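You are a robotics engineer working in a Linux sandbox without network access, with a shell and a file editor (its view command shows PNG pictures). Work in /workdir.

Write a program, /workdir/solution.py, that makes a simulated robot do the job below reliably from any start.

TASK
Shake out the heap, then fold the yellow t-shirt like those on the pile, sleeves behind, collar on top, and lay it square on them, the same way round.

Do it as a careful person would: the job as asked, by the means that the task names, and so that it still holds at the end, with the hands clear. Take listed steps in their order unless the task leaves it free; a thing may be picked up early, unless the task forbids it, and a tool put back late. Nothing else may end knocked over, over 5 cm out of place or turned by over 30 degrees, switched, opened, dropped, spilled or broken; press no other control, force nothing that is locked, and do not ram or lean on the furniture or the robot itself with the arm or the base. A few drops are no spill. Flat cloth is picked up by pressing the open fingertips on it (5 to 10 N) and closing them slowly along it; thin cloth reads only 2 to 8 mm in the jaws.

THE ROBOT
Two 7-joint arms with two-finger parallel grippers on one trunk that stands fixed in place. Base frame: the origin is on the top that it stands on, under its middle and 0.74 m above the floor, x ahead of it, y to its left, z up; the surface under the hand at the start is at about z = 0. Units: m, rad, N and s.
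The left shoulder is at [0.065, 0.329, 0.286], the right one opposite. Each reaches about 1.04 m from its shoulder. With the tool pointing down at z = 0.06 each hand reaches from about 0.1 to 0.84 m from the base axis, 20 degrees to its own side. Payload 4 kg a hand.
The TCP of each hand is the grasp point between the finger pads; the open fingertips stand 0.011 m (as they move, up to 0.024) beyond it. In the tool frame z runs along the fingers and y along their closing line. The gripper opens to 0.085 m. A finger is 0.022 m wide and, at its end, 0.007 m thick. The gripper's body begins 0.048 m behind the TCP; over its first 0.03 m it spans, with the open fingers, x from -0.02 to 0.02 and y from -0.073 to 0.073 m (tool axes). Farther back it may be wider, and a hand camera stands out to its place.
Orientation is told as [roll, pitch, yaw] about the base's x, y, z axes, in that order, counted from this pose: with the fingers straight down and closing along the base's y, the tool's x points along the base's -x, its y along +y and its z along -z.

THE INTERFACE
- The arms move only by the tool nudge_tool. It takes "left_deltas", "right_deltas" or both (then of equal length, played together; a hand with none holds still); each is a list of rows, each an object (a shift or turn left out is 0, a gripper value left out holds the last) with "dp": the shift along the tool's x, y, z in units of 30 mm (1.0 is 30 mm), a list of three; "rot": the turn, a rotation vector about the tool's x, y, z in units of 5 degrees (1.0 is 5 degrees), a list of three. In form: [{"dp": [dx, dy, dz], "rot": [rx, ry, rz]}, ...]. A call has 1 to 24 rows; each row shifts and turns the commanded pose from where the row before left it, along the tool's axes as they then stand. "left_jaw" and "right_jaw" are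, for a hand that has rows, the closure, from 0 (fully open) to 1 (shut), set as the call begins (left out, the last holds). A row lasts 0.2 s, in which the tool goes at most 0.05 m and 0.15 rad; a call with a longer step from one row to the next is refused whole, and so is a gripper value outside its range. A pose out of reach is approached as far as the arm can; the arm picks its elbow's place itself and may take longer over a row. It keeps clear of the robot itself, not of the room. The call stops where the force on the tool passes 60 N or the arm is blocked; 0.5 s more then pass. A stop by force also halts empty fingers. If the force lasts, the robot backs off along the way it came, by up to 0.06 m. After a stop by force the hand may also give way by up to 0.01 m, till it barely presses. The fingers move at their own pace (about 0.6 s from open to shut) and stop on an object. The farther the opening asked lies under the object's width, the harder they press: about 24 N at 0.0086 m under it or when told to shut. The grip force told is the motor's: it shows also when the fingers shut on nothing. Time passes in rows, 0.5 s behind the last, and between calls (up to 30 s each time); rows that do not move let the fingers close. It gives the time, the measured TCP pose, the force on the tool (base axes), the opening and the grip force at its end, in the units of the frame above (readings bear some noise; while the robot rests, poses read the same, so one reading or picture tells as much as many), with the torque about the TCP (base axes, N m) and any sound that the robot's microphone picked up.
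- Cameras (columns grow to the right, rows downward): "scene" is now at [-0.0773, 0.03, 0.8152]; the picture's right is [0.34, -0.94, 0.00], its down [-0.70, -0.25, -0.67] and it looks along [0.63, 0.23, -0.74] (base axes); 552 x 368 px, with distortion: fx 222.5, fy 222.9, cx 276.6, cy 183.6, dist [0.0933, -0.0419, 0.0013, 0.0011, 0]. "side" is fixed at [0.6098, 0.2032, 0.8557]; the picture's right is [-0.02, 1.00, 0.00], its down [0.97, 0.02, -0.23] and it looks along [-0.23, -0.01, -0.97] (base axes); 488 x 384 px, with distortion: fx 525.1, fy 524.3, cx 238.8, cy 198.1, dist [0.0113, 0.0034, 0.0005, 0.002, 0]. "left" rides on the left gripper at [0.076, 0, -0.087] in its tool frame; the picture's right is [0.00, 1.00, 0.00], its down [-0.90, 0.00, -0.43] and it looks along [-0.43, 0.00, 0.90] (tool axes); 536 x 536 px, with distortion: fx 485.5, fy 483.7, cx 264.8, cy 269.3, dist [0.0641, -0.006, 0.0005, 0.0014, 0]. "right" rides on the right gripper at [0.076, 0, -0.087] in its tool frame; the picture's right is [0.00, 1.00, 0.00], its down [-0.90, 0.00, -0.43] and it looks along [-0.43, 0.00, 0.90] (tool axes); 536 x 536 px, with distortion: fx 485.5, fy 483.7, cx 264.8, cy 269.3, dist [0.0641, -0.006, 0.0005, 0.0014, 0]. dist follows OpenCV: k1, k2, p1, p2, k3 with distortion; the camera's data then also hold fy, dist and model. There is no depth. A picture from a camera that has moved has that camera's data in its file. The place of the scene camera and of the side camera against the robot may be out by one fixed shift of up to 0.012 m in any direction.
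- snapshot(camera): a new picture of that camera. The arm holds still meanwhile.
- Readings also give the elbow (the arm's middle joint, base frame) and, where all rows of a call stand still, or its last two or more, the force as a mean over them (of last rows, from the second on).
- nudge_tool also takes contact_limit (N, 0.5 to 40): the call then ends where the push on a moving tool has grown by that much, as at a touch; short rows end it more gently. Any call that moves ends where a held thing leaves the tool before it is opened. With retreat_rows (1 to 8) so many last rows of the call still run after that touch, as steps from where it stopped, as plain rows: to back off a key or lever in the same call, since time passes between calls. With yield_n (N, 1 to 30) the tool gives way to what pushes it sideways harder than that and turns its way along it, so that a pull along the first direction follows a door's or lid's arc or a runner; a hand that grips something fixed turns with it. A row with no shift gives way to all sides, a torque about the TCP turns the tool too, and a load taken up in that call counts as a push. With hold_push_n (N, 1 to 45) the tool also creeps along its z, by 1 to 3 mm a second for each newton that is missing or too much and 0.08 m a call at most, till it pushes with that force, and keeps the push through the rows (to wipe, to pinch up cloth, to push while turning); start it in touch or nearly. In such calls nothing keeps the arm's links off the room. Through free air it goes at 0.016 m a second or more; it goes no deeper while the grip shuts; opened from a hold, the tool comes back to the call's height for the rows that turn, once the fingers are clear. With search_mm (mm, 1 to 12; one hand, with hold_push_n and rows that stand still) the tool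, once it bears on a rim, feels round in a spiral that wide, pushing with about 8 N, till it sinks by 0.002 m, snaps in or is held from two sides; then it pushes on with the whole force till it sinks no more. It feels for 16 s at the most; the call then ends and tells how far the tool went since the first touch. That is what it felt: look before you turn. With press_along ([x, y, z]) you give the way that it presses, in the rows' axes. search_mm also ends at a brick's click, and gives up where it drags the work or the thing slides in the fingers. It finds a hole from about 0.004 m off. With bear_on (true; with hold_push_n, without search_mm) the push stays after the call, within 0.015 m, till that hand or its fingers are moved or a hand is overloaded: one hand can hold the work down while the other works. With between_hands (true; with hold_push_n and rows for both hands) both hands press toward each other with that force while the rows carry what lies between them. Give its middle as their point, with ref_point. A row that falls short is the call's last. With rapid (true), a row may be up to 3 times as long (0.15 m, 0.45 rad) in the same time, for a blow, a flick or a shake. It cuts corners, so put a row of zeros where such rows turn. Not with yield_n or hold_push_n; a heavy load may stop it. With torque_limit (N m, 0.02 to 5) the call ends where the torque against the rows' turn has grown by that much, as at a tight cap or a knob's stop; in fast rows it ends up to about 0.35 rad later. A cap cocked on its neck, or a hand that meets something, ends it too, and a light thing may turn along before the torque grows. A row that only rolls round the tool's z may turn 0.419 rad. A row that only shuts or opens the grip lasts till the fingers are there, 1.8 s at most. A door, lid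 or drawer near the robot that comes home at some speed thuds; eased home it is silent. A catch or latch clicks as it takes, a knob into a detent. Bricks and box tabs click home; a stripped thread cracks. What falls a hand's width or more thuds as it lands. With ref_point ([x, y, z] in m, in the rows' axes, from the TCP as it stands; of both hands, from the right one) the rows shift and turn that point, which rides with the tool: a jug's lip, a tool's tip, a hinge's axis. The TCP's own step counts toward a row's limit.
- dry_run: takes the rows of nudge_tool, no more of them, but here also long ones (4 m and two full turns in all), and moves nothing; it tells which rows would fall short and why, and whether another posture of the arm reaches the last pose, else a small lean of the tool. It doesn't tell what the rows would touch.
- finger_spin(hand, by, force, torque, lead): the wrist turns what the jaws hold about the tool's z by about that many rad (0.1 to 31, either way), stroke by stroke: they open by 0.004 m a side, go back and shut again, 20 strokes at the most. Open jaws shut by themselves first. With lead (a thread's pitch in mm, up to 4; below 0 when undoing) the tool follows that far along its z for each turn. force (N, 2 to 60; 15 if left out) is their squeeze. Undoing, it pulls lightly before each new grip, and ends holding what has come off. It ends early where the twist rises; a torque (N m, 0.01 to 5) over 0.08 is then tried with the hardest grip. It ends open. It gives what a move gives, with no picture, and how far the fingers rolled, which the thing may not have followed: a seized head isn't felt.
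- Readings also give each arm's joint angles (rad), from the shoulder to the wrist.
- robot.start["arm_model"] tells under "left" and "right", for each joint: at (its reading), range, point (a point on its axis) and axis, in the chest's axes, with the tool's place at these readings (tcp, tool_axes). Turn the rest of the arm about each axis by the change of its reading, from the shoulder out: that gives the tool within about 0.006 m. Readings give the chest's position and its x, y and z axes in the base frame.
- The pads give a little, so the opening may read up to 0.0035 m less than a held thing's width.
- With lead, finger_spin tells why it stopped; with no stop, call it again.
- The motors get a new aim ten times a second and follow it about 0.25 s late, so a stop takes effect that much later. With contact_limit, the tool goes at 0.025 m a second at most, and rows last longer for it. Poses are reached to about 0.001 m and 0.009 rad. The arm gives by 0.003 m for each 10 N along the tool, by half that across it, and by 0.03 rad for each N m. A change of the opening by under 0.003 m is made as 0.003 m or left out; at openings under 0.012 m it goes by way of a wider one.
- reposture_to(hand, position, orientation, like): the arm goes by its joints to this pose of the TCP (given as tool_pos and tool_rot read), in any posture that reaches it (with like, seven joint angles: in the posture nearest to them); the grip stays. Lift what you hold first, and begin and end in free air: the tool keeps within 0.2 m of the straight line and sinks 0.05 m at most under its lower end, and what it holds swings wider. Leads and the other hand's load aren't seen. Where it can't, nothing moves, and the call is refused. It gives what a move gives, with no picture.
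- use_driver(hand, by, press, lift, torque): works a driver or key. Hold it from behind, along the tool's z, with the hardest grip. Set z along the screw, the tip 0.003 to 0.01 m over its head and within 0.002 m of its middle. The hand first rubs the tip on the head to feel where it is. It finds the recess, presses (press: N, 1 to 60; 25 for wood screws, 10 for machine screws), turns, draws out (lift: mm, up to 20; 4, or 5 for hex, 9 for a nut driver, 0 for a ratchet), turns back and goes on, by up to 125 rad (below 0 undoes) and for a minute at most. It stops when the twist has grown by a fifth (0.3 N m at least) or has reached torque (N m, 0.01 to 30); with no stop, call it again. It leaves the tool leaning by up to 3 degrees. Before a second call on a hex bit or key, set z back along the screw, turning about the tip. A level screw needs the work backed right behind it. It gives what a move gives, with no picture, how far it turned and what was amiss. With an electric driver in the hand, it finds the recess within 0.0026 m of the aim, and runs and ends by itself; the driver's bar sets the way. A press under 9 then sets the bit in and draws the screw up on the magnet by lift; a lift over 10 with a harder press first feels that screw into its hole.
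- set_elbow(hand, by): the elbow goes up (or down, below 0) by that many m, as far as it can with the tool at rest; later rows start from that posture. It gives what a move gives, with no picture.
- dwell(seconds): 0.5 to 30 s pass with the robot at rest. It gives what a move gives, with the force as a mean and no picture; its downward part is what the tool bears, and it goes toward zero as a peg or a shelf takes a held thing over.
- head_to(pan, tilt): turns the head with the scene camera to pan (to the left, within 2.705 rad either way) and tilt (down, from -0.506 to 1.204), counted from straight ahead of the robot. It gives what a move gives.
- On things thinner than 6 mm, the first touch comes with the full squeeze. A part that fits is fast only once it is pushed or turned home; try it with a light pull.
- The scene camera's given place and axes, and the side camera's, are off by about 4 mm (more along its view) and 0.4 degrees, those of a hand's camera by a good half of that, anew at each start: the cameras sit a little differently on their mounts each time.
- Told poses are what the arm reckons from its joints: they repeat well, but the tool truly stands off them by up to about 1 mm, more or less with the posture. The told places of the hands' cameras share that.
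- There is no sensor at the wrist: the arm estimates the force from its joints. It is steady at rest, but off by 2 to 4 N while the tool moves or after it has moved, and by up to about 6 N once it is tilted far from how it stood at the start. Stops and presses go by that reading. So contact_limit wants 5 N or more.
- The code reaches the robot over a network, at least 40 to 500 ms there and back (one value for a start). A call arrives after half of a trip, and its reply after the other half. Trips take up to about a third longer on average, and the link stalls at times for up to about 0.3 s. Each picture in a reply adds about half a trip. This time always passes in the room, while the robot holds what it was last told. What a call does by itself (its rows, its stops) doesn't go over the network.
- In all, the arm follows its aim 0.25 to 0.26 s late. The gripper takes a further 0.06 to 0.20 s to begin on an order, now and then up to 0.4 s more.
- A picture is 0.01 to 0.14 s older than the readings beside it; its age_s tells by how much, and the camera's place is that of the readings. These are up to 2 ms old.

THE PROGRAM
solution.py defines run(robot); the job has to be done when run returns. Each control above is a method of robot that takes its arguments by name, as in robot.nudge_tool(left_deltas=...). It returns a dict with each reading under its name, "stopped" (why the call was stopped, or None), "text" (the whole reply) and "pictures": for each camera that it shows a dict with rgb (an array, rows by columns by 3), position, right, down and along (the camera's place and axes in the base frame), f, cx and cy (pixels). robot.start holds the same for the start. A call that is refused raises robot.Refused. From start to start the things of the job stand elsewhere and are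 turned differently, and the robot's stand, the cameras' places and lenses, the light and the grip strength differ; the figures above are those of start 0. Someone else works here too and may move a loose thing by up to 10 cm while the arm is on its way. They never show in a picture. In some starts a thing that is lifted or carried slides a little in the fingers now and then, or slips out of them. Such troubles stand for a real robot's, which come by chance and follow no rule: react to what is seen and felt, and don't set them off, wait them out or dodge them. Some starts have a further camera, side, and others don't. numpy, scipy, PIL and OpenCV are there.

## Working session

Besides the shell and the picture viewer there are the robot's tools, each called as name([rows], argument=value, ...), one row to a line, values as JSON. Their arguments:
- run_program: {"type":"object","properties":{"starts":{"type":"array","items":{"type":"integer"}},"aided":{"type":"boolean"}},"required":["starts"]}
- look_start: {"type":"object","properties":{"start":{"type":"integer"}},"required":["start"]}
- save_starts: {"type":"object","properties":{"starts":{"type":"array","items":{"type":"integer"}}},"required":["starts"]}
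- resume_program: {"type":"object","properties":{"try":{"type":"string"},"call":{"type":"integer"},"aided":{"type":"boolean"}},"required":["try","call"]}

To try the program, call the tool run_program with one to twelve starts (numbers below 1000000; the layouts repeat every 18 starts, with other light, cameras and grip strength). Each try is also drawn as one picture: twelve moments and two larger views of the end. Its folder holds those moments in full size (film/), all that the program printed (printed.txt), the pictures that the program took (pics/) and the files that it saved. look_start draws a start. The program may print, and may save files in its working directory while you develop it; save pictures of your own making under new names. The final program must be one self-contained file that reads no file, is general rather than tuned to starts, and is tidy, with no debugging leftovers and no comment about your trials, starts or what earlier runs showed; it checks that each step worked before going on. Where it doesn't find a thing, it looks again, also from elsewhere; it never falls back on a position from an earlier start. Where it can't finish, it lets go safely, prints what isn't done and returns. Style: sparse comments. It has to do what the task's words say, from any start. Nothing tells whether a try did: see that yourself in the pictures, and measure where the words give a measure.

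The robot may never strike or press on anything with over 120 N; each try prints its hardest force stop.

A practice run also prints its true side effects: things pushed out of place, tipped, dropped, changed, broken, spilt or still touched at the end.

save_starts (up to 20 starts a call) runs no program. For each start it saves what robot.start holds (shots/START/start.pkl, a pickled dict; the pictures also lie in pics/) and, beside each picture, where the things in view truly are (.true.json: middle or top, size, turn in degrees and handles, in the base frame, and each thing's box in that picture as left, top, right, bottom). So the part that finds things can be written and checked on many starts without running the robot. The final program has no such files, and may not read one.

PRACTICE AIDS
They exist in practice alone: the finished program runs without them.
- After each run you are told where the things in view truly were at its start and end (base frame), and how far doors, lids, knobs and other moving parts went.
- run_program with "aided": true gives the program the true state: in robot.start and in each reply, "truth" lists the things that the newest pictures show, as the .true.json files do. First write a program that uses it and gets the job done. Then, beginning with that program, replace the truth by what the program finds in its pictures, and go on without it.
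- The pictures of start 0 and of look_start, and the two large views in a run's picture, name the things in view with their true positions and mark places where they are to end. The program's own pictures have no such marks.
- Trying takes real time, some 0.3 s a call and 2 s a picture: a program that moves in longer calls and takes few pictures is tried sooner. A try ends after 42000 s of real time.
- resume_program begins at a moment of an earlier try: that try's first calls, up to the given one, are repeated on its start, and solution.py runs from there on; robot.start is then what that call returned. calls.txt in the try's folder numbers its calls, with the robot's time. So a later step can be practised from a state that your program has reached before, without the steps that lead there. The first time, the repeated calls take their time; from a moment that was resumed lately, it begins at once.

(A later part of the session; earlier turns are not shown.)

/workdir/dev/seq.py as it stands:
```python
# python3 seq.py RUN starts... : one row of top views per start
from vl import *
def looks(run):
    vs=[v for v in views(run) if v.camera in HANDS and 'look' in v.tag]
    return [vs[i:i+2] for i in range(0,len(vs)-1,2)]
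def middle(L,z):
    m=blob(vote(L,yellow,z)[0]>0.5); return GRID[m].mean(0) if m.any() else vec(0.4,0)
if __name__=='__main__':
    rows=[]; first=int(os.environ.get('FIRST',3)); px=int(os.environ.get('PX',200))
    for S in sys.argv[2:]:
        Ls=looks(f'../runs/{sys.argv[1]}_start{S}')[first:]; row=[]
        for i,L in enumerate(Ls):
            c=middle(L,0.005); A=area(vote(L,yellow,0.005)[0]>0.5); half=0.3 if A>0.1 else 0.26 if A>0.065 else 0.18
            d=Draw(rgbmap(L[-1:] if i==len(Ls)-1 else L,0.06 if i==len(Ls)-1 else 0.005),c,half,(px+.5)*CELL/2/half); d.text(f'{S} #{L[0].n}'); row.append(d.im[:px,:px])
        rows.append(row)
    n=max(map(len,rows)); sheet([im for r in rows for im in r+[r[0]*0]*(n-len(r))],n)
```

```bash
cd /workdir/dev; cat src/3_shape.py src/4_plan.py
```

```text
# The shirt's own frame: s runs from the hem to the collar, t across it.

LENGTH, HALF, SLEEVE = 0.436, 0.158, 0.21
FOLD = 0.094                      # half the packet's width
TOP_EDGE = ([0, 0.03, 0.054, 0.064, 0.137, SLEEVE], LENGTH - vec(0.015, 0.011, 0, 0.01, 0.042, 0.07))
OPEN_SIDE = np.linspace((0.03, HALF + 0.001), (0.21, HALF + 0.006), 19)
FOLDED_SIDE = np.linspace((0.05, FOLD), (0.38, FOLD), 19)


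def top_edge(t):
    return np.interp(np.abs(t), *TOP_EDGE)


class Frame:
    """Where the shirt lies: the middle of its hem, and the way from the collar to the hem."""

    def __init__(self, hem, way):
        self.hem, self.way, self.across = hem, way, perp(way)

    def at(self, s, t=0.0):
        return self.hem - np.multiply.outer(s, self.way) + np.multiply.outer(t, self.across)

    def local(self, points):
        return (self.hem - points) @ self.way, (points - self.hem) @ self.across

    def other_end(self):
        return Frame(self.at(LENGTH), -self.way)

    def fitted(self, cloth, sides=(OPEN_SIDE, OPEN_SIDE)):
        """The frame moved so that the shirt's ends, and the known points (s, |t|) of its two sides, fit the cloth."""
        inner = cv2.distanceTransform(cloth.mask.astype(np.uint8), cv2.DIST_L2, 5)
        outer = cv2.distanceTransform((~cloth.mask).astype(np.uint8), cv2.DIST_L2, 5)
        distance = (outer - inner) * CELL
        edges = []
        for side, known in zip((1, -1), sides):
            t = np.arange(0.005, 0.135 if known is OPEN_SIDE else FOLD - 0.015, 0.01)
            edges += [np.c_[0 * t, side * t], np.c_[top_edge(t), side * t], known * (1, side)]
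        edges = np.concatenate(edges)

        def moved(x):
            way = heading(bearing(self.way) + x[2] / 0.2)
            return Frame(self.at(LENGTH / 2) + x[:2] + way * LENGTH / 2, way)

        def misfit(x):
            return map_coordinates(distance, ((moved(x).at(*edges.T) - CORNER) / CELL).T, order=1, mode='nearest')

        x = np.zeros(3)
        for scale in (0.015, 0.004):
            x = least_squares(lambda y: misfit(y - 1), x + 1, loss='soft_l1', f_scale=scale, diff_step=1e-3).x - 1
        return moved(x)

    def side(self, cloth, side, s):
        """How far the cloth reaches to one side at each s."""
        points = [cloth.edge(self.at(a), side * self.across, 0.3) for a in np.atleast_1d(s)]
        return np.array([0.0 if p is None else side * self.local(p)[1] for p in points])

    def ends(self, cloth, t, start=-0.08):
        """The least and the greatest s of the cloth at each t."""
        s = np.arange(start, 0.55, 0.001)
        inside = [s[cloth.covers(self.at(s, a + 0 * s))] for a in np.atleast_1d(t)]
        return np.array([(a.min(), a.max()) if len(a) else (0.0, 0.0) for a in inside]).T


def corners(cloth):
    points = cv2.approxPolyDP(cloth.outline.astype(np.float32), 0.005, True)[:, 0].astype(float)
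    ring = heading(np.arange(24) * math.pi / 12) * 0.025
    return points[cloth.covers(points[:, None] + ring).mean(1) < 0.45]


def find_hem(cloth, expected=None):
    """The nearly straight edge between two square corners that is most like the hem, and how like it is."""
    best, found, points = 0.0, None, corners(cloth)
    t, s = np.linspace(-1, 1, 21), np.linspace(0.02, 0.15, 8)
    for i, a in enumerate(points):
        for b in points[:i]:
            half = norm(a - b) / 2
            if not 0.85 < half / HALF < 1.08:
                continue
            way = perp(unit(a - b))
            frame = Frame((a + b) / 2, way * np.sign(way @ (a - cloth.middle)))
            edge = max((cloth.covers(frame.at(0.016 - bow * (1 - t * t), t * (half - 0.02)))
                        & ~cloth.covers(frame.at(-0.014 - bow * (1 - t * t), t * half))).mean() - 3 * abs(bow)
                       for bow in (-0.012, 0, 0.012, 0.024))
            sides = [(cloth.covers(frame.at(s, k * (half - 0.015 - 0.1 * s)))
                      & ~cloth.covers(frame.at(s, k * (half + 0.015 + 0.15 * s)))).mean() for k in (1, -1)]
            score = edge * (0.5 + 0.25 * sum(sides)) - 0.5 * abs(half / HALF - 1)
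            if expected is not None and expected.way @ frame.way > 0.9 and norm(expected.hem - frame.hem) < 0.1:
                score += 0.15
            if score > best:
                best, found = score, frame
    return found, best


def lies_flat(cloth, frame):
    """Whether the body lies spread out with both sleeves beside it."""
    t, s = np.linspace(-0.12, 0.12, 13), np.arange(0.03, 0.21, 0.02)
    low, high = frame.ends(cloth, t)
    sides = np.array([frame.side(cloth, k, s) for k in (1, -1)])
    sleeves = [frame.side(cloth, k, np.arange(0.27, 0.38, 0.02)).max() for k in (1, -1)]
    return (np.abs(low).max() < 0.02 and np.abs(high - top_edge(t)).max() < 0.022
            and np.abs(sides - HALF - 0.03 * s).max() < 0.022 and min(sleeves) > 0.178)


def lies_folded(cloth, frame, side):
    """Whether the shirt has its full length and a straight fold on that side; the hem's half may be narrower."""
    t, s = vec(-0.04, 0, 0.04), np.arange(0.04, 0.39, 0.02)
    low, high = frame.ends(cloth, t)
    wider = frame.side(cloth, side, s) - FOLD
    return (np.abs(low).max() < 0.03 and np.abs(high - top_edge(t)).max() < 0.03
            and wider.max() < 0.027 and (wider > np.where(s < 0.2, -0.042, -0.03)).all())


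class Packet:
    """The folded shirt: its middle, size and the way that its collar points, which is near the given one."""

    def __init__(self, cloth, way):
        ways = heading(bearing(way) + np.arange(-0.3, 0.3, 0.005))
        spans = [np.subtract(*np.percentile(cloth.outline @ w.T, [93, 7], axis=0)) for w in (ways, perp(ways))]
        self.way = ways[np.argmin(spans[0] + 2 * spans[1])]
        self.middle, self.length, self.width = box(cloth.outline, self.way)
        self.fill = cloth.area / (self.length * self.width)
        self.frame = Frame(self.middle, self.way)
        self.face_up = cloth.motif > 0.0015

    def like(self, pile, slack):
        """Whether it is square, front up and of the pile's size, give or take slack."""
        return (self.face_up and self.fill > 0.8
                and max(abs(self.width - pile.width), abs(self.length - pile.length)) < slack)

    def beyond(self, pile):
        """How far each corner lies outside the pile's edges, along it and across it."""
        signs = np.array([(1, 1), (1, -1), (-1, -1), (-1, 1)])
        points = self.middle + (signs * (self.length, self.width) / 2) @ [self.way, perp(self.way)]
        return (points - pile.middle) @ np.array([pile.way, perp(pile.way)]).T * signs - vec(pile.length, pile.width) / 2


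GRIP = 0.072                      # from the middle to each hand at the collar end
ROOM = 0.02                       # between the arms, where they work side by side


class Lay:
    """A way to lay the shirt: half its outline, the s of the hands, their span and its hanging length.

    The pinches that follow are points (s, t), mirrored in t: at its sides for one hand, and with a weight
    at its ends for both.
    """

    def __init__(self, half, held, span, hang, ends, sides=()):
        self.outline = np.array(half + [(s, -t) for s, t in half[::-1]])
        self.held, self.span, self.hang, self.ends = held, span, hang, ends
        self.sides = [(s, k * t) for s, t in sides for k in (1, -1)]


AT_HEM, AT_COLLAR, AT_PACKET = (0.0, 0.14, 1.0), (0.42, GRIP, 1.0), (-0.018, GRIP, 2.0)
FLAT = [(-0.005, 0.16), (0.22, 0.168), (0.27, 0.195), (0.365, 0.21), (0.44, 0.06)]
FROM_TIPS = Lay([(-0.03, 0.19), (0.2, 0.2), (0.33, 0.22)], 0.31, 0.40, 0.31, [AT_HEM])
FROM_COLLAR = Lay(FLAT, 0.42, 0.125, 0.42, [AT_HEM, AT_COLLAR])
FROM_HEM = Lay(FLAT, 0.021, 0.285, 0.425, [AT_COLLAR, AT_PACKET], [(0.025, 0.15), (0.35, 0.195)])


class Room:
    """The table's top and where other things stand on it."""

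    def __init__(self, views):
        self.top = find_table(views)
        self.things = np.zeros_like(self.top)

    def update(self, views, cloth):
        bare, seen = vote(views, green, 0.0)
        shown = seen & (vote(views, yellow, 0.003)[0] < 0.2) & ~grown(cloth.mask, 0.004)
        self.things = np.where(shown, opened(self.top & shown & (bare < 0.3), 0.008), self.things)

    def weigh(self, h, options):
        """Adds to each pose's cost how near the hand comes to the table and the things on it."""
        q, cost = options
        hand = q[:, None, :3] + HAND_BALLS[1:, :3] @ np.swapaxes(axes(q), 1, 2)
        level = 0.06 * sample(self.things, hand[..., None, :2] + heading(np.arange(6)) * 0.015).any(-1)
        return q, cost + (over(level + HAND_BALLS[1:, 3] - 0.008 - hand[..., 2]).max(1) / 0.006) ** 2

    def pinch_cost(self, points, inward, slack):
        """How hard it is to pinch at each hand's point; arms that would cross count as hard."""
        options = {h: self.weigh(h, pinch_options(h, p, inward, slack)) for h, p in points.items()}
        paths = [np.linspace(SHOULDER[h][:2], points.get(h, parked(h)[:2]), 30) for h in HANDS]
        return choose(or_parked(options), ROOM, 25, 0.1)[1] + 4 * (gaps(*paths).min() < 0.03)

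    def best_hand(self, point, inward):
        """The cost of a pinch by the hand that finds it easier, and that hand."""
        return min((self.pinch_cost({h: point}, inward, 0.3), h) for h in HANDS)

    def cost(self, frame, lay):
        """How hard the arms would find the pinches on a shirt that lies there."""
        ends = [weight * self.pinch_cost({h: frame.at(max(s, 0.02), SIDE[h] * t) for h in HANDS}, frame.way, 0.3)
                for s, t, weight in lay.ends]
        return 2 * sum(ends) + sum(self.best_hand(frame.at(*point), frame.across)[0] for point in lay.sides)

    def crowding(self, lay, ways):
        """For each way and each place of the hem on a 1 cm grid, how much of the shirt would lie badly."""
        cost = (4.0 * self.things + 4.0 * ~self.top + 3 * (GRID[..., 0] < 0.02)).astype(np.float32)
        for post in (*SHOULDER.values(), vec(0.02, 0, 0), vec(0.06, 0, 0)):
            cost[norm(GRID - post[:2], axis=-1) < 0.055] = 4
        cost, charts = cv2.blur(cost, (5, 5))[::5, ::5], []
        touched = [(s, k * t, weight) for s, t, weight in lay.ends + [(lay.held, lay.span / 2, 1)] for k in (1, -1)]
        touched += [(s, t, 1) for s, t in lay.sides]
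        cells = np.moveaxis(np.indices((111, 111)), 0, -1) * 0.01
        for way in ways:
            frame = Frame(vec(0.55, 0.55), way)
            kernel = np.zeros(cells.shape[:2], np.float32)
            cv2.fillPoly(kernel, [np.int32(np.round(frame.at(*lay.outline.T) / 0.01))[:, ::-1].copy()], 1)
            for s, t, weight in touched:
                kernel += 8 * weight * over(1 - norm(cells - frame.at(s, t), axis=-1) / 0.045)
            charts.append(cv2.filter2D(cost, -1, kernel, borderType=cv2.BORDER_REPLICATE) / 20)
        return np.array(charts)

    def place(self, lay, like=None, mirrored=False):
        """The best frame to lay the shirt in, with the left hand at t > 0 unless mirrored."""
        half = lay.span / 2 * (-1 if mirrored else 1)
        ways, hems = heading(np.radians(np.arange(0, 360, 10))), GRID[::5, ::5]
        crowd = self.crowding(lay, ways)
        if like:
            crowd += [15 * norm(Frame(hems, w).at(0.2) - like.at(0.2), axis=-1) ** 2 + 1 - w @ like.way for w in ways]
        k, i, j = np.nonzero(crowd < crowd.min() + 25)
        frames, crowd = Frame(hems[i, j], ways[k]), crowd[k, i, j]
        guess = crowd + sum(np.minimum(*(pinch_guess(h, frames.at(*point), frames.across) for h in HANDS))
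                            for point in lay.sides)
        for s, t, weight in lay.ends + [(lay.held, half, 1)]:
            guess += weight * sum(pinch_guess(h, frames.at(s, SIDE[h] * t), frames.way) for h in HANDS)
            guess += 8 * over(-0.1 - frames.way[:, 0] * np.sign(t))
        best, found = np.inf, None
        for _ in range(30):
            n = guess.argmin()
            if guess[n] > best - 0.5:
                break
            frame = Frame(frames.hem[n], frames.way[n])
            drawn = frame.way * np.sign(LENGTH / 2 - lay.held)
            ends = {h: carry_options(h, vec(*frame.at(lay.held, SIDE[h] * half) + 0.04 * drawn, 0.03),
                                     SIDE[h] * math.pi, -0.5 * drawn) for h in HANDS}
            cost = crowd[n] + self.cost(frame, lay) + choose({h: self.weigh(h, ends[h]) for h in HANDS})[1]
            if max(guess[n], cost) < best:
                best, found = max(guess[n], cost), frame
            guess[(k == k[n]) & (norm(frames.hem - frame.hem, axis=1) < 0.021)] = np.inf
        return found
```

```bash
cd /workdir/dev; cat src/5_job.py
```

```text
UPRIGHT = (0.0, 0.0)
PATIENCE = 750                    # s after which nothing is begun anew
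TOP_LAYERS = 0.005                # the greatest opening with only the packet's upper half in the jaws
ALL_LAYERS = 0.0057               # the least one that is sure to hold all of it
ALOFT = 0.49                      # height of the fingertips with the shirt hanging clear of all things
STRETCH = 0.004                   # how far each hand draws a held edge outward, to keep it straight


class Hands:
    """Looking, pinching and carrying."""

    def __init__(self, robot):
        self.robot, self.arms = robot, Arms(robot)
        self.room = self.cloth = self.pile = self.line = self.collar = None
        self.yaws = {}

    def view(self, camera):
        reply = self.robot.snapshot(camera=camera)
        return View(camera, reply['pictures'][camera], self.arms.last)

    def look(self, left, right=None, height=0.58, aside=0.1):
        targets = {'left': left, 'right': left if right is None else right}
        poses = choose({h: look_options(h, targets[h], height, aside) for h in HANDS}, 0.06)[0]
        self.arms.travel(poses, {h: FULL for h in HANDS})
        self.arms.unwind(0.5)
        self.arms.settle({})
        return [self.view(h) for h in HANDS]

    def survey(self):
        """Looks over the table, from more places while the shirt or the pile is missing."""
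        views = []
        for x, left, right in ((0.35, 0.42, -0.15), (0.55, 0.15, -0.45), (0.22, 0.55, 0.0)):
            views += self.look(vec(x, left), vec(x, right)) + [self.view('scene')]
            try:
                self.room = self.room or Room(views)
                self.cloth = Cloth(views, grown(self.room.top, 0.03))
                self.room.update(views, self.cloth)
                if self.pile is None or not (self.cloth.mask & self.pile.mask).any():
                    self.pile = Pile(views, 0.05)
                return
            except Trouble as trouble:
                missing = trouble
        raise missing

    def see_pile(self):
        for _ in range(3):
            near = self.pile.middle
            try:
                self.pile = Pile(self.look(near, height=0.5, aside=0.2))
            except Trouble:
                self.survey()
                continue
            if norm(self.pile.middle - near) < 0.04:
                return
        raise Trouble('the pile is not in sight')

    def see_cloth(self, near=None, z=0.003):
        near = self.cloth.middle if near is None else near
        for _ in range(3):
            views = self.look(near)
            try:
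                self.cloth = Cloth(views, grown(self.room.top, 0.03), z)
            except Trouble:
                self.survey()
            else:
                self.room.update(views, self.cloth)
                if self.cloth.whole:
                    return
            near = self.cloth.middle

    def misfit(self, camera, mask, colour, z, margin, within):
        """The area on which a new picture shows bare table where a thing was, or its colour beside it."""
        *hsv, seen = self.view(camera).on(z)
        rim = grown(mask, margin) & grown(~mask, margin)
        return area(seen & within & ~rim & np.where(mask, green(*hsv), colour(*hsv)))

    def level(self, point):
        """The height of what the cloth rests on."""
        return self.pile.top if sample(grown(self.pile.mask, 0.01), point) else 0.0

    def depth(self, edge, inward, gap, level):
        """How far within the edge a pinch has to begin, to stay on the pile or off other things."""
        depths = np.arange(0, 0.031 if level else 0.016, 0.005)
        edges = edge + inward * depths[:, None]
        if level:
            bad = sample(grown(~self.pile.mask, 0.008), edges + inward * gap)
        else:
            bad = sample(grown(self.room.things, 0.012), edges - inward * 0.007)
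        return depths[-1 if bad.all() else bad.argmin()]

    def pinch(self, grips, gap=0.028, later=None, hover=0.08, scoop=0.08, centred=False):
        """Takes the cloth at its edge; a grip is the point on the edge, the way inward and the slack in that way."""
        arms, options = self.arms, {}
        level = {h: self.level(edge + inward * gap) for h, (edge, inward, _) in grips.items()}
        depth = max(self.depth(edge, inward, gap, level[h]) for h, (edge, inward, _) in grips.items())
        for h, (edge, inward, slack) in grips.items():
            q, cost = pinch_options(h, edge + inward * (depth + gap - 0.003), inward, slack, later[h] if later else (),
                                    0.0 if level[h] else scoop, gap, centred)
            options[h] = self.room.weigh(h, (shifted(q, level[h] * 1.1), cost))
        low = {h: q for h, q in choose(or_parked(options), ROOM, lift=hover)[0].items() if h in grips}
        above = {h: shifted(low[h], hover) if h in low else parked(h) for h in HANDS}
        arms.travel(above, {h: gap for h in low})
        if arms.wound_up(1.3):
            arms.move([{h: shifted(above[h], 0.1) for h in low}])
            arms.unwind(1.3)
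            arms.move([above])
        arms.raise_elbows()
        for h in low:
            near = (norm(GRID - grips[h][0], axis=-1) < 0.07) & (self.cloth.mask | ~self.room.things)
            if self.misfit(h, self.cloth.mask, yellow, level[h] + 0.006, 0.012, near) > 0.0018:
                raise Missed('the shirt has been moved')
        arms.move([{h: shifted(low[h], dz) for h in low} for dz in (0.014, 0.002)], [0.04, 0.006])
        arms.call([{h: shifted(arms.aim[h], 0, k * slide(low[h][3], grips[h][1], gap)) for h in low}
                   for k in [0] * (8 if any(level.values()) else 3) + [0.5, 1]], hold_push_n=7)
        arms.call([{h: shifted(arms.aim[h], 0.0001 * k) for h in low} for k in (1, 2, 3, 4)], {h: 0.0 for h in low})
        self.yaws, self.collar = {h: low[h][3] for h in low}, None
        if not all(0.0006 < arms.opening(h) < 0.025 for h in low):
            self.let_go(np.zeros(2), gap)
            raise Missed('a pinch came up empty')
        if len(low) == 2:
            self.line = unit(self.tip('left') - self.tip('right'))

    def tip(self, h):
        return fingertips(self.arms.aim[h])[:2]

    def held(self):
        """The middle between the hands, and their span."""
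        return (self.tip('left') + self.tip('right')) / 2, norm(self.tip('left') - self.tip('right'))

    def poses(self, targets, before=None):
        """Poses of the holding hands; a target is a point for the fingertips, the turn since the pinch and a lean."""
        before = before or self.arms.aim
        return choose({h: self.room.weigh(h, carry_options(h, point, self.yaws[h] + turn, lean, before[h]))
                       for h, (point, turn, lean) in targets.items()}, ROOM, before=before)[0]

    def route(self, stops):
        """Stages for both hands on one edge; a stop is its middle, the line to the left hand, span, height and lean."""
        stages, before = [], None
        for middle, line, span, z, lean in stops:
            before = self.poses({h: (vec(*(middle + SIDE[h] * line * span / 2), z), swing(self.line, line), lean)
                                 for h in HANDS}, before)
            stages.append(before)
        return stages

    def turning(self, start, end, line, span, z):
        """Stops that carry the hanging shirt from start to end and turn it to the line."""
        now = self.tip('left') - self.tip('right')
        turn = swing(now, line)
        steps = max(abs(turn) / 0.5, norm(end - start) / 0.2)
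        return [(start + (end - start) * k, heading(bearing(now) + turn * k), span, z, UPRIGHT)
                for k in np.linspace(0, 1, 2 + int(steps))]

    def fold_over(self, ends, way, lean, sweep):
        """Takes the held edge over in an arc, along the way, to each hand's end; after an early slip it goes back."""
        starts, pinched = {h: vec(*self.tip(h), 0) for h in ends}, {h: self.arms.aim[h] for h in ends}

        def target(h, k):
            ahead, rise = (1 - math.cos(k * math.pi)) / 2, 0.42 * math.sin(k * math.pi)
            point = starts[h] + (ends[h] - starts[h]) * vec(ahead, ahead, k) + UP * rise * norm(ends[h] - starts[h])
            # The fold mirrors the cloth in the jaws, so a hand that pinched askew turns as far the other way.
            turn = -wrap(2 * (self.yaws[h] - bearing(perp(way)))) * ahead
            return point, turn, pinched[h][4:] @ heading(self.yaws[h]) * heading(self.yaws[h] + turn) - way * lean * k * k

        stages = []
        for k in np.arange(1, 7) / 6:
            stages.append(self.poses({h: target(h, k) for h in ends}, stages[-1] if stages else None))
        try:
            self.arms.move(stages, 0.035, holding=True)
        except Slipped:
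            if all(norm(self.tip(h) - starts[h][:2]) < 3 * norm(self.tip(h) - ends[h][:2]) for h in ends):
                self.arms.move([{h: shifted(q, 0.006) for h, q in pinched.items()}], 0.035)
                self.let_go(-way)
                raise Missed('the shirt slipped out of a hand') from None
            self.arms.move(stages[-1:], 0.035)
        self.let_go(way, sweep=sweep)

    def let_go(self, away, gap=0.03, sweep=(0.018, 0.013)):
        """Opens, and draws the fingers away and up by the sweep, so that the held edge falls flat."""
        aims = {h: self.arms.aim[h] for h in self.yaws}
        dips = {h: 0.002 + gap / 2 * abs(axes(q)[2, 1]) for h, q in aims.items()}
        stages = [{h: shifted(q, dips[h] * k + dz, away * d) for h, q in aims.items()}
                  for k, d, dz in ((0.4, 0, 0), (0.8, 0, 0), (1, 0.002, 0), (1, sweep[0] / 2, sweep[1] / 2), (1, *sweep))]
        stages.append(self.poses({h: (fingertips(q) + vec(*away * 0.01, 0.055), q[3] - self.yaws[h], q[4:])
                                  for h, q in stages[-1].items()}, stages[-1]))
        self.yaws = {}
        with contextlib.suppress(OutOfReach):
            self.arms.move(stages, jaws={h: gap for h in aims})

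    def put_down(self):
        """Lowers whatever the hands hold to where it last lay, and lets go."""
        if not self.yaws:
            return
        tips = np.array([fingertips(self.arms.aim[h]) for h in self.yaws])
        places = tips[:, :2] - tips[:, :2].mean(0) + self.cloth.middle
        for z in (tips[:, 2].max(), self.level(self.cloth.middle) + 0.04):
            with contextlib.suppress(Trouble):
                self.arms.move([self.poses({h: (vec(*place, z), 0, UPRIGHT) for h, place in zip(self.yaws, places)})], 0.035)
        with contextlib.suppress(Trouble):
            self.let_go(np.zeros(2), 0.05)


class Job(Hands):
    """The steps of the job."""

    def __init__(self, robot):
        super().__init__(robot)
        self.frame = self.packet = self.sides = None
        self.hem_half, self.hem_length = FOLD, LENGTH / 2

    def lay(self, grips, gap, hover, lay, frame, line):
        """Lifts the shirt by two points, shakes it, and draws it down into the frame, with the left hand along the line."""
        arms, span, hang = self.arms, lay.span, lay.hang
        end, way = frame.at(lay.held), frame.way * np.sign(LENGTH / 2 - lay.held)
        start = end - way * (hang + 0.035)
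        turn = swing(grips['left'][0] - grips['right'][0], line)
        self.pinch(grips, gap, later={h: [(p + SIDE[h] * line * span / 2, turn) for p in (start, end)] for h in HANDS},
                   hover=hover)
        middle, narrow = self.held()
        centre, aloft = self.cloth.middle, (start + end) / 2
        stops = [((2 * middle + centre) / 3, self.line, min(narrow, span), self.level(middle) + 0.13, UPRIGHT)]
        if narrow < span - 0.02:
            arms.move(self.route(stops + [(centre, self.line, narrow, ALOFT, UPRIGHT)]))
            apart = arms.rows(self.route([(centre, self.line, span, ALOFT, UPRIGHT)]), 0.03, 0.1)
            stops = []
            if not arms.call(apart, contact_limit=9):
                span = max(narrow, self.held()[1] - 0.03)
        arms.move(self.route(stops + self.turning(centre, aloft, line, span, ALOFT)))
        arms.raise_elbows()
        shakes = [(aloft + way * d, line, span, ALOFT, UPRIGHT) for d in (0.05, -0.05, 0.05, -0.05, 0.05, 0)]
        arms.move(self.route(shakes), 0.149, rapid=True)
        down = [(start, line, span, hang + 0.02, UPRIGHT), (start + way * 0.05, line, span, hang - 0.04, UPRIGHT),
                (end - way * 0.04, line, span, 0.03, -0.3 * way), (end, line, span, 0.005, -0.5 * way)]
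        arms.move(self.route(down), [0.045, 0.045, 0.045, 0.02])
        self.let_go(way, sweep=(0.032, 0.002))
        self.frame = frame
        self.see_cloth(frame.at(hang / 2))

    def lay_out(self, grips, gap, lay):
        """Lays the shirt so that its hem can be taken next."""
        frame = self.room.place(lay, self.room.place(FROM_HEM))
        self.lay(grips, gap, 0.13, lay, frame, frame.across)

    def shake_out(self, again):
        """Lifts the shirt by two far tips; done again, one of them is the tip that hung lowest."""
        points = self.cloth.outline
        taken = sample(grown(self.room.things, 0.008), points + 0.02 * unit(self.cloth.middle - points))
        left, right = (5 * over(norm(points - SHOULDER[h][:2], axis=1) - 0.82) + taken for h in HANDS)
        score = gaps(points, points) - left[:, None] - right - (points[:, None, 1] < points[:, 1])
        if again:
            low = points @ self.frame.way
            score += 2 * np.maximum(low[:, None], low)
        a, b = points[list(np.unravel_index(score.argmax(), score.shape))]
        self.lay_out({'left': (a, unit(b - a), 0.5), 'right': (b, unit(a - b), 0.5)}, 0.035, FROM_TIPS)

    def lay_from_collar(self):
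        """Lifts the shirt by its collar, so that folds fall open and the seams come back to the sides."""
        collar, self.collar = self.collar, None
        edges = [self.cloth.edge(collar.at(0.1, k * 0.056), collar.way, 0.15) for k in (1, -1)]
        if any(edge is None for edge in edges):
            raise Missed('the shirt has been moved')
        edges = min((edges, edges[::-1]), key=lambda e: self.room.pinch_cost(dict(zip(HANDS, e)), collar.way, 0.5))
        self.lay_out({h: (edge, -collar.way, 0.5) for h, edge in zip(HANDS, edges)}, 0.022, FROM_COLLAR)

    def lay_from_hem(self, hem, flip):
        """Lifts the shirt by its hem's corners and lays it flat, the other side up if asked; tells whether it could."""
        edges = {}
        for side in (1, -1):
            corner = self.cloth.tip(hem.at(0, side * HALF), hem.way + side * hem.across, 0.05) - side * hem.across * 0.016
            edge = self.cloth.edge(corner - hem.way * 0.03, hem.way, 0.05)
            edges[side] = corner if edge is None else edge
        direct = -1 if flip else 1
        cost, side = min((8 * (k != direct) + self.room.pinch_cost({h: edges[k * SIDE[h]] for h in HANDS}, hem.way, 0.5), k)
                         for k in (1, -1))
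        if cost > 30 or sample(grown(self.room.things, 0.008), np.array([*edges.values()]) - 0.02 * hem.way).any():
            return False
        frame = self.room.place(FROM_HEM, mirrored=side != direct)
        self.lay({h: (edges[side * SIDE[h]], -hem.way, 0.5) for h in HANDS}, 0.03, 0.08, FROM_HEM, frame, frame.across * side * direct)
        return True

    def spread(self):
        """Shakes the shirt out and gets it to lie flat on its front."""
        self.frame, done = None, []
        self.see_cloth(z=self.level(self.cloth.middle) + 0.003)
        for left in range(9, -1, -1):
            hem, score = find_hem(self.cloth, self.frame)
            opened_out = self.cloth.area > 0.11
            found = score > 0.75 and (opened_out or done[-1:] != ['hem'])
            if found:
                self.frame = hem.fitted(self.cloth)
                face_up = self.cloth.motif > 0.0012 and self.frame.local(self.cloth.outline)[0].max() > 0.39
                if lies_flat(self.cloth, self.frame) and not face_up and self.frame.way[0] > -0.1:
                    return
                if done[-2:] == ['hem', 'hem']:
                    self.collar = self.frame.other_end()
            if not left or self.arms.last['time'] > PATIENCE:
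                break
            try:
                if self.collar:
                    self.lay_from_collar()
                    done.append('collar')
                elif found and self.lay_from_hem(hem, face_up):
                    done.append('hem')
                else:
                    self.shake_out(done[-1:] == ['tips'])
                    done.append('tips')
            except Missed:
                self.see_cloth(z=self.level(self.cloth.middle) + 0.003)
        raise Trouble('the shirt would not lie flat')

    def refit(self):
        self.see_cloth(self.frame.at(LENGTH / 2))
        self.frame = self.frame.fitted(self.cloth, self.sides.values())
        self.collar = self.frame.other_end()

    def attempt(self, step, look_again):
        """Does a step, which is told how often it has missed, with a fresh look after each miss."""
        for misses in range(4):
            try:
                return step(misses)
            except Missed:
                look_again()
        raise Trouble('the shirt could not be pinched')

    def fold_in(self, side, s):
        """Takes a side's edge at s with one hand and folds it onto the back."""
        frame, inward = self.frame, -side * self.frame.across
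        edge = frame.at(s, side * frame.side(self.cloth, side, s)[0])
        hand = self.room.best_hand(edge + 0.01 * inward, inward)[1]
        self.pinch({hand: (edge, inward, 0.3)})
        s, t = frame.local(self.tip(hand))
        s, line, z = (min(s, 0.024), FOLD - 0.007, 0.011) if s < 0.08 else (s, FOLD + 0.007, 0.018)
        end = vec(*frame.at(s, t - side * 2 * max(side * t - line, 0.018)), z)
        self.fold_over({hand: end}, inward, 0.2, (0.024, 0.009))

    def fold_sleeve(self, side):
        frame = self.frame
        tip = self.cloth.tip(frame.at(0.36, side * SLEEVE), side * frame.across - 0.6 * frame.way, 0.08)
        self.fold_in(side, np.clip(frame.local(tip)[0] - 0.022, 0.31, 0.37))

    def tuck_in(self, side):
        """Folds in what sticks out farthest on a side, as a rule the hem's corner; tells whether there was anything."""
        frame = self.frame
        s = np.arange(0.015, 0.39, 0.005)
        reach = np.convolve(frame.side(self.cloth, side, s), np.ones(3) / 3, 'same')
        if reach.max() < FOLD + 0.022:
            return False
        s = s[reach.argmax()]
        if s < 0.08:
            corner = self.cloth.tip(frame.at(s, side * reach.max()), frame.way + side * frame.across, 0.08)
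            s = frame.local(corner)[0] + 0.021
        self.fold_in(side, s)
        return True

    def fold_side(self, side):
        """Folds a side onto the back, first its sleeve and then the rest."""
        self.sides[side] = np.empty((0, 2))
        self.attempt(lambda _: self.fold_sleeve(side), self.refit)
        self.refit()
        for _ in range(3):
            if not self.attempt(lambda _: self.tuck_in(side), self.refit):
                break
            self.refit()
        if not lies_folded(self.cloth, self.frame, side):
            raise Trouble('a side did not fold straight')
        s = FOLDED_SIDE[:, 0]
        self.sides[side] = np.c_[s, self.frame.side(self.cloth, side, s)]

    def fold_across(self):
        """Folds the collar end over onto the hem, holding the shoulders together with their flaps."""
        frame = self.frame = self.frame.fitted(self.cloth, (FOLDED_SIDE, FOLDED_SIDE))
        if not all(lies_folded(self.cloth, frame, k) for k in (1, -1)):
            raise Trouble('the sides did not fold straight')
        self.hem_half = min(frame.side(self.cloth, k, vec(0.02, 0.035)).mean() for k in (1, -1))
        t = np.array([k * np.clip(frame.side(self.cloth, k, 0.385)[0] - 0.018, 0.06, 0.08) for k in (1, -1)])
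        edges = frame.at(frame.ends(self.cloth, t)[1], t)
        later = {h: [(frame.at(0.0, SIDE[h] * GRIP), 0.0)] for h in HANDS}
        self.pinch({h: (edge, frame.way, 0.3) for h, edge in zip(HANDS, edges)}, 0.043, later, scoop=0.11)
        ends = {h: vec(*frame.at(0.032, frame.local(self.tip(h))[1] + SIDE[h] * STRETCH), 0.015) for h in HANDS}
        self.fold_over(ends, frame.way, 0.1, (0.04, 0.004))

    def fold(self):
        self.sides = {1: OPEN_SIDE, -1: OPEN_SIDE}
        self.fold_side(1)
        self.fold_side(-1)
        self.attempt(lambda _: self.fold_across(), self.refit)

    def see_packet(self, near, way, slack):
        self.see_cloth(near, self.level(near) + 0.015)
        self.packet = Packet(self.cloth, way)
        self.collar = Frame(self.packet.middle + self.packet.way * self.packet.length / 2, self.packet.way)
        if not self.packet.like(self.pile, slack):
            raise Trouble('the folded shirt is not like those on the pile')

    def lay_packet(self, fold, way, hang, level):
        """Sets the hanging packet's fold down near its place and draws the collar end down along the way."""
        line, span, foot = perp(way), self.held()[1], fold + way * 0.016
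        stops = self.turning(self.held()[0], foot, line, span, max(level, self.pile.top) + hang + 0.035)
        self.arms.move(self.route(stops), 0.035, holding=True)
        self.arms.raise_elbows()
        around = norm(GRID - self.pile.middle, axis=-1) < 0.3
        if level and any(self.misfit(h, self.pile.mask, blue, level, 0.025, around) > 0.0007 for h in (*HANDS, 'scene')):
            return False
        stops = [(foot + way * k * hang * math.cos(a), line, span, level + z + k * hang * math.sin(a), -0.6 * math.cos(a) * way)
                 for a, k, z in ((1.54, 1, 0), (1.1, 0.93, 0.008), (0.7, 0.9, 0.008), (0.35, 0.91, 0.008))]
        stops.append((fold + way * (hang + 0.009), line, span + 2 * STRETCH, level + 0.013, -0.6 * way))
        self.arms.move(self.route(stops), 0.03)
        self.let_go(way, 0.04)
        return True

    def pinch_packet(self, misses):
        """Takes the packet at its collar end, deep enough to have the hem that lies hidden under it."""
        pile, packet, frame = self.pile, self.packet, self.packet.frame
        grip = np.clip(self.hem_half - 0.018 - 0.006 * misses, 0.056, GRIP)
        edges = frame.ends(self.cloth, vec(grip, -grip), -0.16)[0]
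        inner = max(packet.length / 2 - self.hem_length, edges.max()) + 0.038 + 0.006 * misses
        gap = np.clip(inner - edges.min() + 0.003, 0.048, 0.064)
        outer = max(edges.min(), inner - gap + 0.003)
        turn = swing(frame.across, perp(pile.way))
        later = {h: [(pile.middle + pile.way * d + SIDE[h] * perp(pile.way) * grip, turn) for d in (-0.1, 0.1)] for h in HANDS}
        self.pinch({h: (frame.at(outer, SIDE[h] * grip), -frame.way, 0.3) for h in HANDS}, gap, later, scoop=0.15, centred=True)
        if misses < 2 and min(self.arms.opening(h) for h in HANDS) < TOP_LAYERS:
            self.let_go(frame.way, 0.04)
            raise Missed('a hand has not got all the layers')

    def carry_packet(self, misses):
        """Lifts the packet by all its layers and lays it on the pile; where a layer slips, it is put back."""
        arms, pile, packet, frame = self.arms, self.pile, self.packet, self.packet.frame
        self.pinch_packet(misses)
        pinched = {h: shifted(arms.aim[h], 0.006) for h in HANDS}
        least = {h: min(0.8 * arms.opening(h), ALL_LAYERS) for h in HANDS}
        middle, span = self.held()
        s, t = frame.local(middle)
        hang, fold = packet.length / 2 - s, frame.at(packet.length / 2, t)
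        rise = self.route([(fold + frame.way * 0.92 * hang * math.cos(a), self.line, span, 0.92 * hang * math.sin(a), UPRIGHT)
                           for a in (0.35, 0.7, 1.1)])
        arms.move(rise, 0.035, holding=True)
        if misses < 2 and any(arms.opening(h) < least[h] for h in HANDS):
            arms.move(rise[-2::-1] + [pinched], 0.03)
            self.let_go(frame.way, 0.04)
            raise Missed('a layer slipped out of a hand')
        place = Frame(pile.middle, pile.way).at(max(packet.length, pile.length) / 2 - 0.002, t)
        if not self.lay_packet(place, pile.way, hang, pile.top):
            self.lay_packet(fold, -perp(self.line), hang, 0.0)
            raise Missed('the pile has been moved')

    def pat(self):
        """Presses the shirt on the pile flat."""
        arms, pile = self.arms, self.pile
        for s in (-0.06, 0.01):
            points = {h: vec(*Frame(pile.middle, pile.way).at(s, SIDE[h] * 0.056), pile.top + 0.015) for h in HANDS}
            low = choose({h: carry_options(h, points[h], arms.aim[h][3]) for h in HANDS}, ROOM, lift=0.055, before=arms.aim)[0]
            above = {h: shifted(low[h], 0.055) for h in HANDS}
            arms.move([above, low], [0.045, 0.02], {h: 0.05 for h in HANDS})
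            arms.call([dict(arms.aim)] * 4, hold_push_n=5)
            arms.move([above], 0.03)

    def stack(self):
        """Lays the packet on the pile and checks how it lies."""
        def look():
            self.see_pile()
            self.see_packet(self.frame.at(0.1), self.frame.way, 0.034)

        look()
        self.hem_length = self.frame.local(self.packet.middle)[0] + self.packet.length / 2
        self.attempt(self.carry_packet, look)
        with contextlib.suppress(OutOfReach):
            self.pat()
        self.see_packet(self.pile.middle, self.pile.way, 0.034)
        if np.abs(self.packet.beyond(self.pile)).max() > 0.03:
            raise Trouble('the folded shirt is not square on the pile')
```

```bash
cd /workdir/dev; cat src/6_run.py src/8_log.py; cat mk.sh x4.py x5.py ed.py all.sh
```

```text
def run(robot):
    job = Job(robot)
    for tries_left in range(3, -1, -1):
        try:
            job.survey()
            job.spread()
            job.fold()
            job.stack()
            break
        except (Trouble, robot.Refused) as trouble:
            job.put_down()
            if not tries_left or job.arms.last['time'] > PATIENCE:
                print(f'The yellow t-shirt is not folded and laid on the pile: {trouble}.')
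                break
    with contextlib.suppress(Trouble, robot.Refused):
        job.arms.travel({h: parked(h) for h in HANDS})


# ---- dev only
import os, time
class Logged:
    def __init__(s, robot):
        s.r = robot; s.start = robot.start; s.Refused = robot.Refused; s.f = open('log.txt', 'w'); s.t0 = time.time(); s.n = 0; s.t = 0
    def note(s, *a):
        print('#', *a, file=s.f, flush=True)
    def __getattr__(s, name):
        def call(**kw):
            import traceback
            who = '/'.join(f.name for f in traceback.extract_stack()[:-1] if f.name not in ('run', 'call', 'move', '<module>', '<listcomp>', '<dictcomp>') and 'solution' in f.filename)
            s.n += 1
            try: l = getattr(s.r, name)(**kw)
            except s.Refused as e:
                print(s.n, name, 'REFUSED', e, file=s.f, flush=True); raise
            s.t = l.get('time', s.t)
            if name == 'snapshot':
                for t in l.get('truth') or []:
                    if 'yellow' in t['name']:
                        s.truth = t
                        if getattr(s, 'told', None) != t.get('own_corners'): print('   truth', t.get('centre'), t.get('own_corners'), t.get('neck'), t.get('lies_open'), t.get('top_z'), 'C', t.get('corners'), file=s.f, flush=True)
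                        s.told = t.get('own_corners')
                print(f"{s.n} snap {kw['camera']}", file=s.f, flush=True)
                return l
            known = ('time', 'left_', 'right_', 'chest', 'head pan', 'left joints allow', 'right joints allow', 'stops so far')
            extra = [x for x in l['text'].split('\n') if not x.startswith(known)]
            print(f"{s.n} [{s.t:.1f}|{time.time()-s.t0:.0f}] {name[:5]} {who} {len(kw.get('left_deltas') or kw.get('right_deltas') or [])}", *extra, file=s.f)
            for h in HANDS:
                if h + '_tool_pos' not in l: continue
                R = Rotation.from_euler('xyz', l[h + '_tool_rot']).as_matrix() @ DOWN
                q = to_pose(h, vec(*l[h + '_tool_pos']), R, l[h + '_joint angles'][6])
                print(f"      {h[0]} {l[h+'_tool_pos']} {np.degrees(q[3:]).round().astype(int).tolist()} F{l[h+'_force']} w{l[h+'_grip_width']} q{np.round(l[h+'_joint angles'],2).tolist()}", file=s.f, flush=True)
            return l
        return call
START = int(os.getcwd().split('start')[-1].split('_')[0]) if 'start' in os.getcwd() else 0
cat /workdir/dev/src/[1-8]*.py /workdir/dev/$1 > /workdir/solution.py


def fr(f): return '%s %.1f'%(f.hem.round(3),math.degrees(bearing(f.way)))
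Job0,run0=Job,run
class Dev(Job0):
    def note(s,*a): s.robot.note(*a)
    def lay(s,grips,gap,hover,lay,frame,line):
        s.note('lay span %.2f to'%lay.span,fr(frame)); Job0.lay(s,grips,gap,hover,lay,frame,line)
    def see_cloth(s,*a,**k):
        Job0.see_cloth(s,*a,**k); C=s.cloth
        if not s.__dict__.get('flat'):
            hem,score=find_hem(C,s.frame); s.note('cloth area %.3f motif %.0f whole %s hem %.2f'%(C.area,C.motif*1e4,C.whole,score),*((fr(hem.fitted(C)),lies_flat(C,hem.fitted(C))) if hem else ()))
    def spread(s):
        s.flat=False; Job0.spread(s); s.flat=True
    def refit(s):
        Job0.refit(s); f=s.frame; S=np.arange(0.02,0.41,0.04)
        s.note('frame',fr(f),'sides',*[(f.side(s.cloth,k,S)*1000).round().astype(int) for k in (1,-1)],'ends',*(f.ends(s.cloth,np.linspace(-.066,.066,3))*1000).round().astype(int))
    def see_pile(s):
        Job0.see_pile(s); P=s.pile; s.note('pile',P.middle.round(4),'%.1f top %.3f size %.3f %.3f'%(math.degrees(bearing(P.way)),P.top,P.length,P.width))
    def see_packet(s,*a):
        try: Job0.see_packet(s,*a)
        finally:
            P=s.packet
            if P: s.note('packet',P.middle.round(4),'%.1f size %.3f %.3f fill %.2f motif %.0f'%(math.degrees(bearing(P.way)),P.length,P.width,P.fill,s.cloth.motif*1e4),'beyond',(P.beyond(s.pile)*1000).round().astype(int).tolist() if norm(P.middle-s.pile.middle)<0.1 else '')
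    def pinch(s,*a,**k):
        try: Job0.pinch(s,*a,**k)
        except Missed as e: s.note('missed',e); raise
    def misfit(s,*a):
        r=Job0.misfit(s,*a)
        if r>0.0003: s.note('misfit',a[0],'%.0f'%(r*1e4))
        return r
    def attempt(s,step,again):
        def logged(n):
            try: return step(n)
            except Missed as e: s.note('attempt missed',e); raise
        return Job0.attempt(s,logged,again)
    def put_down(s):
        import sys; s.note('TROUBLE',repr(sys.exc_info()[1])); s.view('scene'); Job0.put_down(s)
        if s.__dict__.get('again'): raise StopIteration
        s.again=True
    def fold(s):
        if s.__dict__.get('again'): s.note('FLAT AGAIN'); raise StopIteration
        Job0.fold(s)
    def stack(s):
        Job0.stack(s); s.note('DONE')
        if REDO: raise Trouble('forced')
    def fold_in(s,side,at):
        s.note('fold_in',side,'%.3f'%at); Job0.fold_in(s,side,at)
Job=Dev; REDO=False; PATIENCE=300
def run(robot):
    try: run0(Logged(robot))
    except StopIteration: pass


def fr(f): return '%s %.1f'%(f.hem.round(3),math.degrees(bearing(f.way)))
Job0,run0=Job,run
class Dev(Job0):
    def note(s,*a): s.robot.note(*a)
    def lay(s,grips,gap,hover,lay,frame,line):
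        s.note('lay span %.2f to'%lay.span,fr(frame)); Job0.lay(s,grips,gap,hover,lay,frame,line)
    def see_cloth(s,*a,**k):
        Job0.see_cloth(s,*a,**k); C=s.cloth
        if not s.__dict__.get('flat'):
            hem,score=find_hem(C,s.frame); s.note('cloth area %.3f motif %.0f whole %s hem %.2f'%(C.area,C.motif*1e4,C.whole,score),*((fr(hem.fitted(C)),lies_flat(C,hem.fitted(C))) if hem else ()))
    def spread(s):
        s.flat=False; Job0.spread(s); s.flat=True
    def refit(s):
        Job0.refit(s); f=s.frame; S=np.arange(0.02,0.41,0.04)
        s.note('frame',fr(f),'sides',*[(f.side(s.cloth,k,S)*1000).round().astype(int) for k in (1,-1)],'ends',*(f.ends(s.cloth,np.linspace(-.066,.066,3))*1000).round().astype(int))
    def see_pile(s):
        Job0.see_pile(s); P=s.pile; s.note('pile',P.middle.round(4),'%.1f top %.3f size %.3f %.3f'%(math.degrees(bearing(P.way)),P.top,P.length,P.width))
    def see_packet(s,*a):
        try: Job0.see_packet(s,*a)
        finally:
            P=s.packet
            if P: s.note('packet',P.middle.round(4),'%.1f size %.3f %.3f fill %.2f motif %.0f'%(math.degrees(bearing(P.way)),P.length,P.width,P.fill,s.cloth.motif*1e4),'beyond',(P.beyond(s.pile)*1000).round().astype(int).tolist() if norm(P.middle-s.pile.middle)<0.1 else '')
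    def pinch(s,*a,**k):
        try: Job0.pinch(s,*a,**k)
        except Missed as e: s.note('missed',e); raise
    def misfit(s,*a):
        r=Job0.misfit(s,*a)
        if r>0.0003: s.note('misfit',a[0],'%.0f'%(r*1e4))
        return r
    def attempt(s,step,again):
        def logged(n):
            try: return step(n)
            except Missed as e: s.note('attempt missed',e); raise
        return Job0.attempt(s,logged,again)
    def put_down(s):
        import sys; s.note('TROUBLE',repr(sys.exc_info()[1])); s.view('scene'); Job0.put_down(s)
        if s.__dict__.get('again'): raise StopIteration
        s.again=True
    def fold(s):
        if s.__dict__.get('again'): s.note('FLAT AGAIN'); raise StopIteration
        Job0.fold(s)
    def stack(s):
        Job0.stack(s); s.note('DONE')
        if REDO: raise Trouble('forced')
    def fold_in(s,side,at):
        s.note('fold_in',side,'%.3f'%at); Job0.fold_in(s,side,at)
    def lay_packet(s,fold,way,hang,level):
        global STRETCH
        if not level: return Job0.lay_packet(s,fold,way,hang,level)
        s.note('lifted'); s.view('scene')
        line,span,foot=perp(way),s.held()[1],fold+way*0.016
        stops=s.turning(s.held()[0],foot,line,span,level+hang+0.035); s.arms.move(s.route(stops),0.035,holding=True); s.note('hanging'); s.view('scene')
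        for d in (0.006,0.012):
            s.arms.move(s.route([(foot,line,span+d,stops[-1][3],UPRIGHT)]*3),0.004,holding=True); s.note('stretched',d); s.view('scene')
        STRETCH=0.0
        try: return Job0.lay_packet(s,fold,way,hang,level)
        finally: STRETCH=0.004
Job=Dev; REDO=False; PATIENCE=300
def run(robot):
    try: run0(Logged(robot))
    except StopIteration: pass
def sub(fn, pairs):
    s=open(fn).read()
    for a,b in pairs:
        assert s.count(a)==1,(fn,a,s.count(a))
        s=s.replace(a,b)
    open(fn,'w').write(s)
def cut(fn,a,b,new):
    s=open(fn).read(); i=s.index(a); j=s.index(b,i) if b else len(s); open(fn,'w').write(s[:i]+new+s[j:])
export OMP_NUM_THREADS=1 OPENBLAS_NUM_THREADS=1; python3 t1.py 0 1 2 3 4 5 6 7 8 > /tmp/a.txt 2>&1 & python3 t1.py 9 10 11 12 13 14 15 16 17 > /tmp/b.txt 2>&1; wait; cat /tmp/a.txt /tmp/b.txt
```

```bash
cd /workdir/dev; cp -r src old/src015; cat mf.py; cat t1.py; ls /workdir/runs | tail -30; ls
```

```text
from seq import *
ims=[]
for S in sys.argv[2:]:
    run=f'../runs/{sys.argv[1]}_start{S}'; vs=views(run); log=open(run+'/log.txt').read()
    i=log.index('# misfit scene'); n=int(re.findall(r'^(\d+) snap',log[:i],re.M)[-1]); v=[v for v in vs if v.n==n][0]
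    P=Pile([L for L in looks(run) if 'see_pile' in L[0].tag][0]); *hsv,seen=v.on(P.top)
    rim=grown(P.mask,0.025)&grown(~P.mask,0.025); bad=seen&(norm(GRID-P.middle,axis=-1)<0.3)&~rim&np.where(P.mask,green(*hsv),blue(*hsv))
    print(S,area(bad&P.mask),area(bad&~P.mask),[np.percentile(c[bad],[10,50,90]).round(2) for c in hsv])
    im=rgbmap([v],P.top); d=Draw(im,P.middle,0.3,1.5); im=im.copy(); im[bad]=(0,0,255); e=Draw(im,P.middle,0.3,1.5); e.line(P.corners(0),(255,255,255)); ims+=[d.im,e.im]
sheet(ims,2)
import sys,os,time; sys.path.insert(0,'/workdir'); sys.path.insert(0,'/workdir/dev')
import importlib, fake, world
for S in map(int,sys.argv[1:]):
    d=f'/tmp/f_start{S}'; os.makedirs(d,exist_ok=True); os.chdir(d); t0=time.time()
    import solution as m; importlib.reload(m)
    W=world.World(S,m); world.hook(m,W); f=fake.Fake(S,m,W)
    m.run(f); print(S,'layout',S%18,'sim %.0f s, cpu %.0f s'%(f.t,time.time()-t0),'unwinds',os.popen('grep -c look/unwind log.txt; grep -c pinch/unwind log.txt; grep -c raise_elbows log.txt; grep -c -E "DONE|AGAIN" log.txt').read().split(),('\n'+os.popen('grep -E "WARN|REFUSED|TROUBLE|missed" log.txt | grep -v forced | cut -c1-150').read()).rstrip())
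013_start284
013_start286
013_start287
013_start288
013_start300
013_start302
014_start306
014_start307
014_start308
014_start309
014_start310
014_start312
014_start313
014_start314
014_start315
014_start320
014_start322
014_start323
015_start325
015_start327
015_start328
015_start329
015_start330
015_start332
015_start334
015_start335
015_start336
015_start337
015_start338
015_start339
all.sh
both.sh
c1.py
c2.py
e.py
ed.py
ends.py
fake.py
fl.py
geo.py
hg.py
hm.py
hp.py
hs.py
kin.py
lay.py
ld.py
lg.py
lib.py
load.txt
mf.py
mk.sh
mont.py
mont0.py
mont1.py
o1.py
old
p1.py
p2.py
p3.py
p4.py
p5.py
p6.py
pw.py
pz.py
r334.py
rot.py
seq.py
sq.py
src
t1.py
t2.py
t3.py
t4.py
t5.py
t6.py
t7.py
t8.py
t9.py
th.py
tr.py
v
v1.py
v2.py
v3.py
v4.py
v5.py
vl.py
world.py
x1.py
x2.py
x3.py
x4.py
x5.py
```

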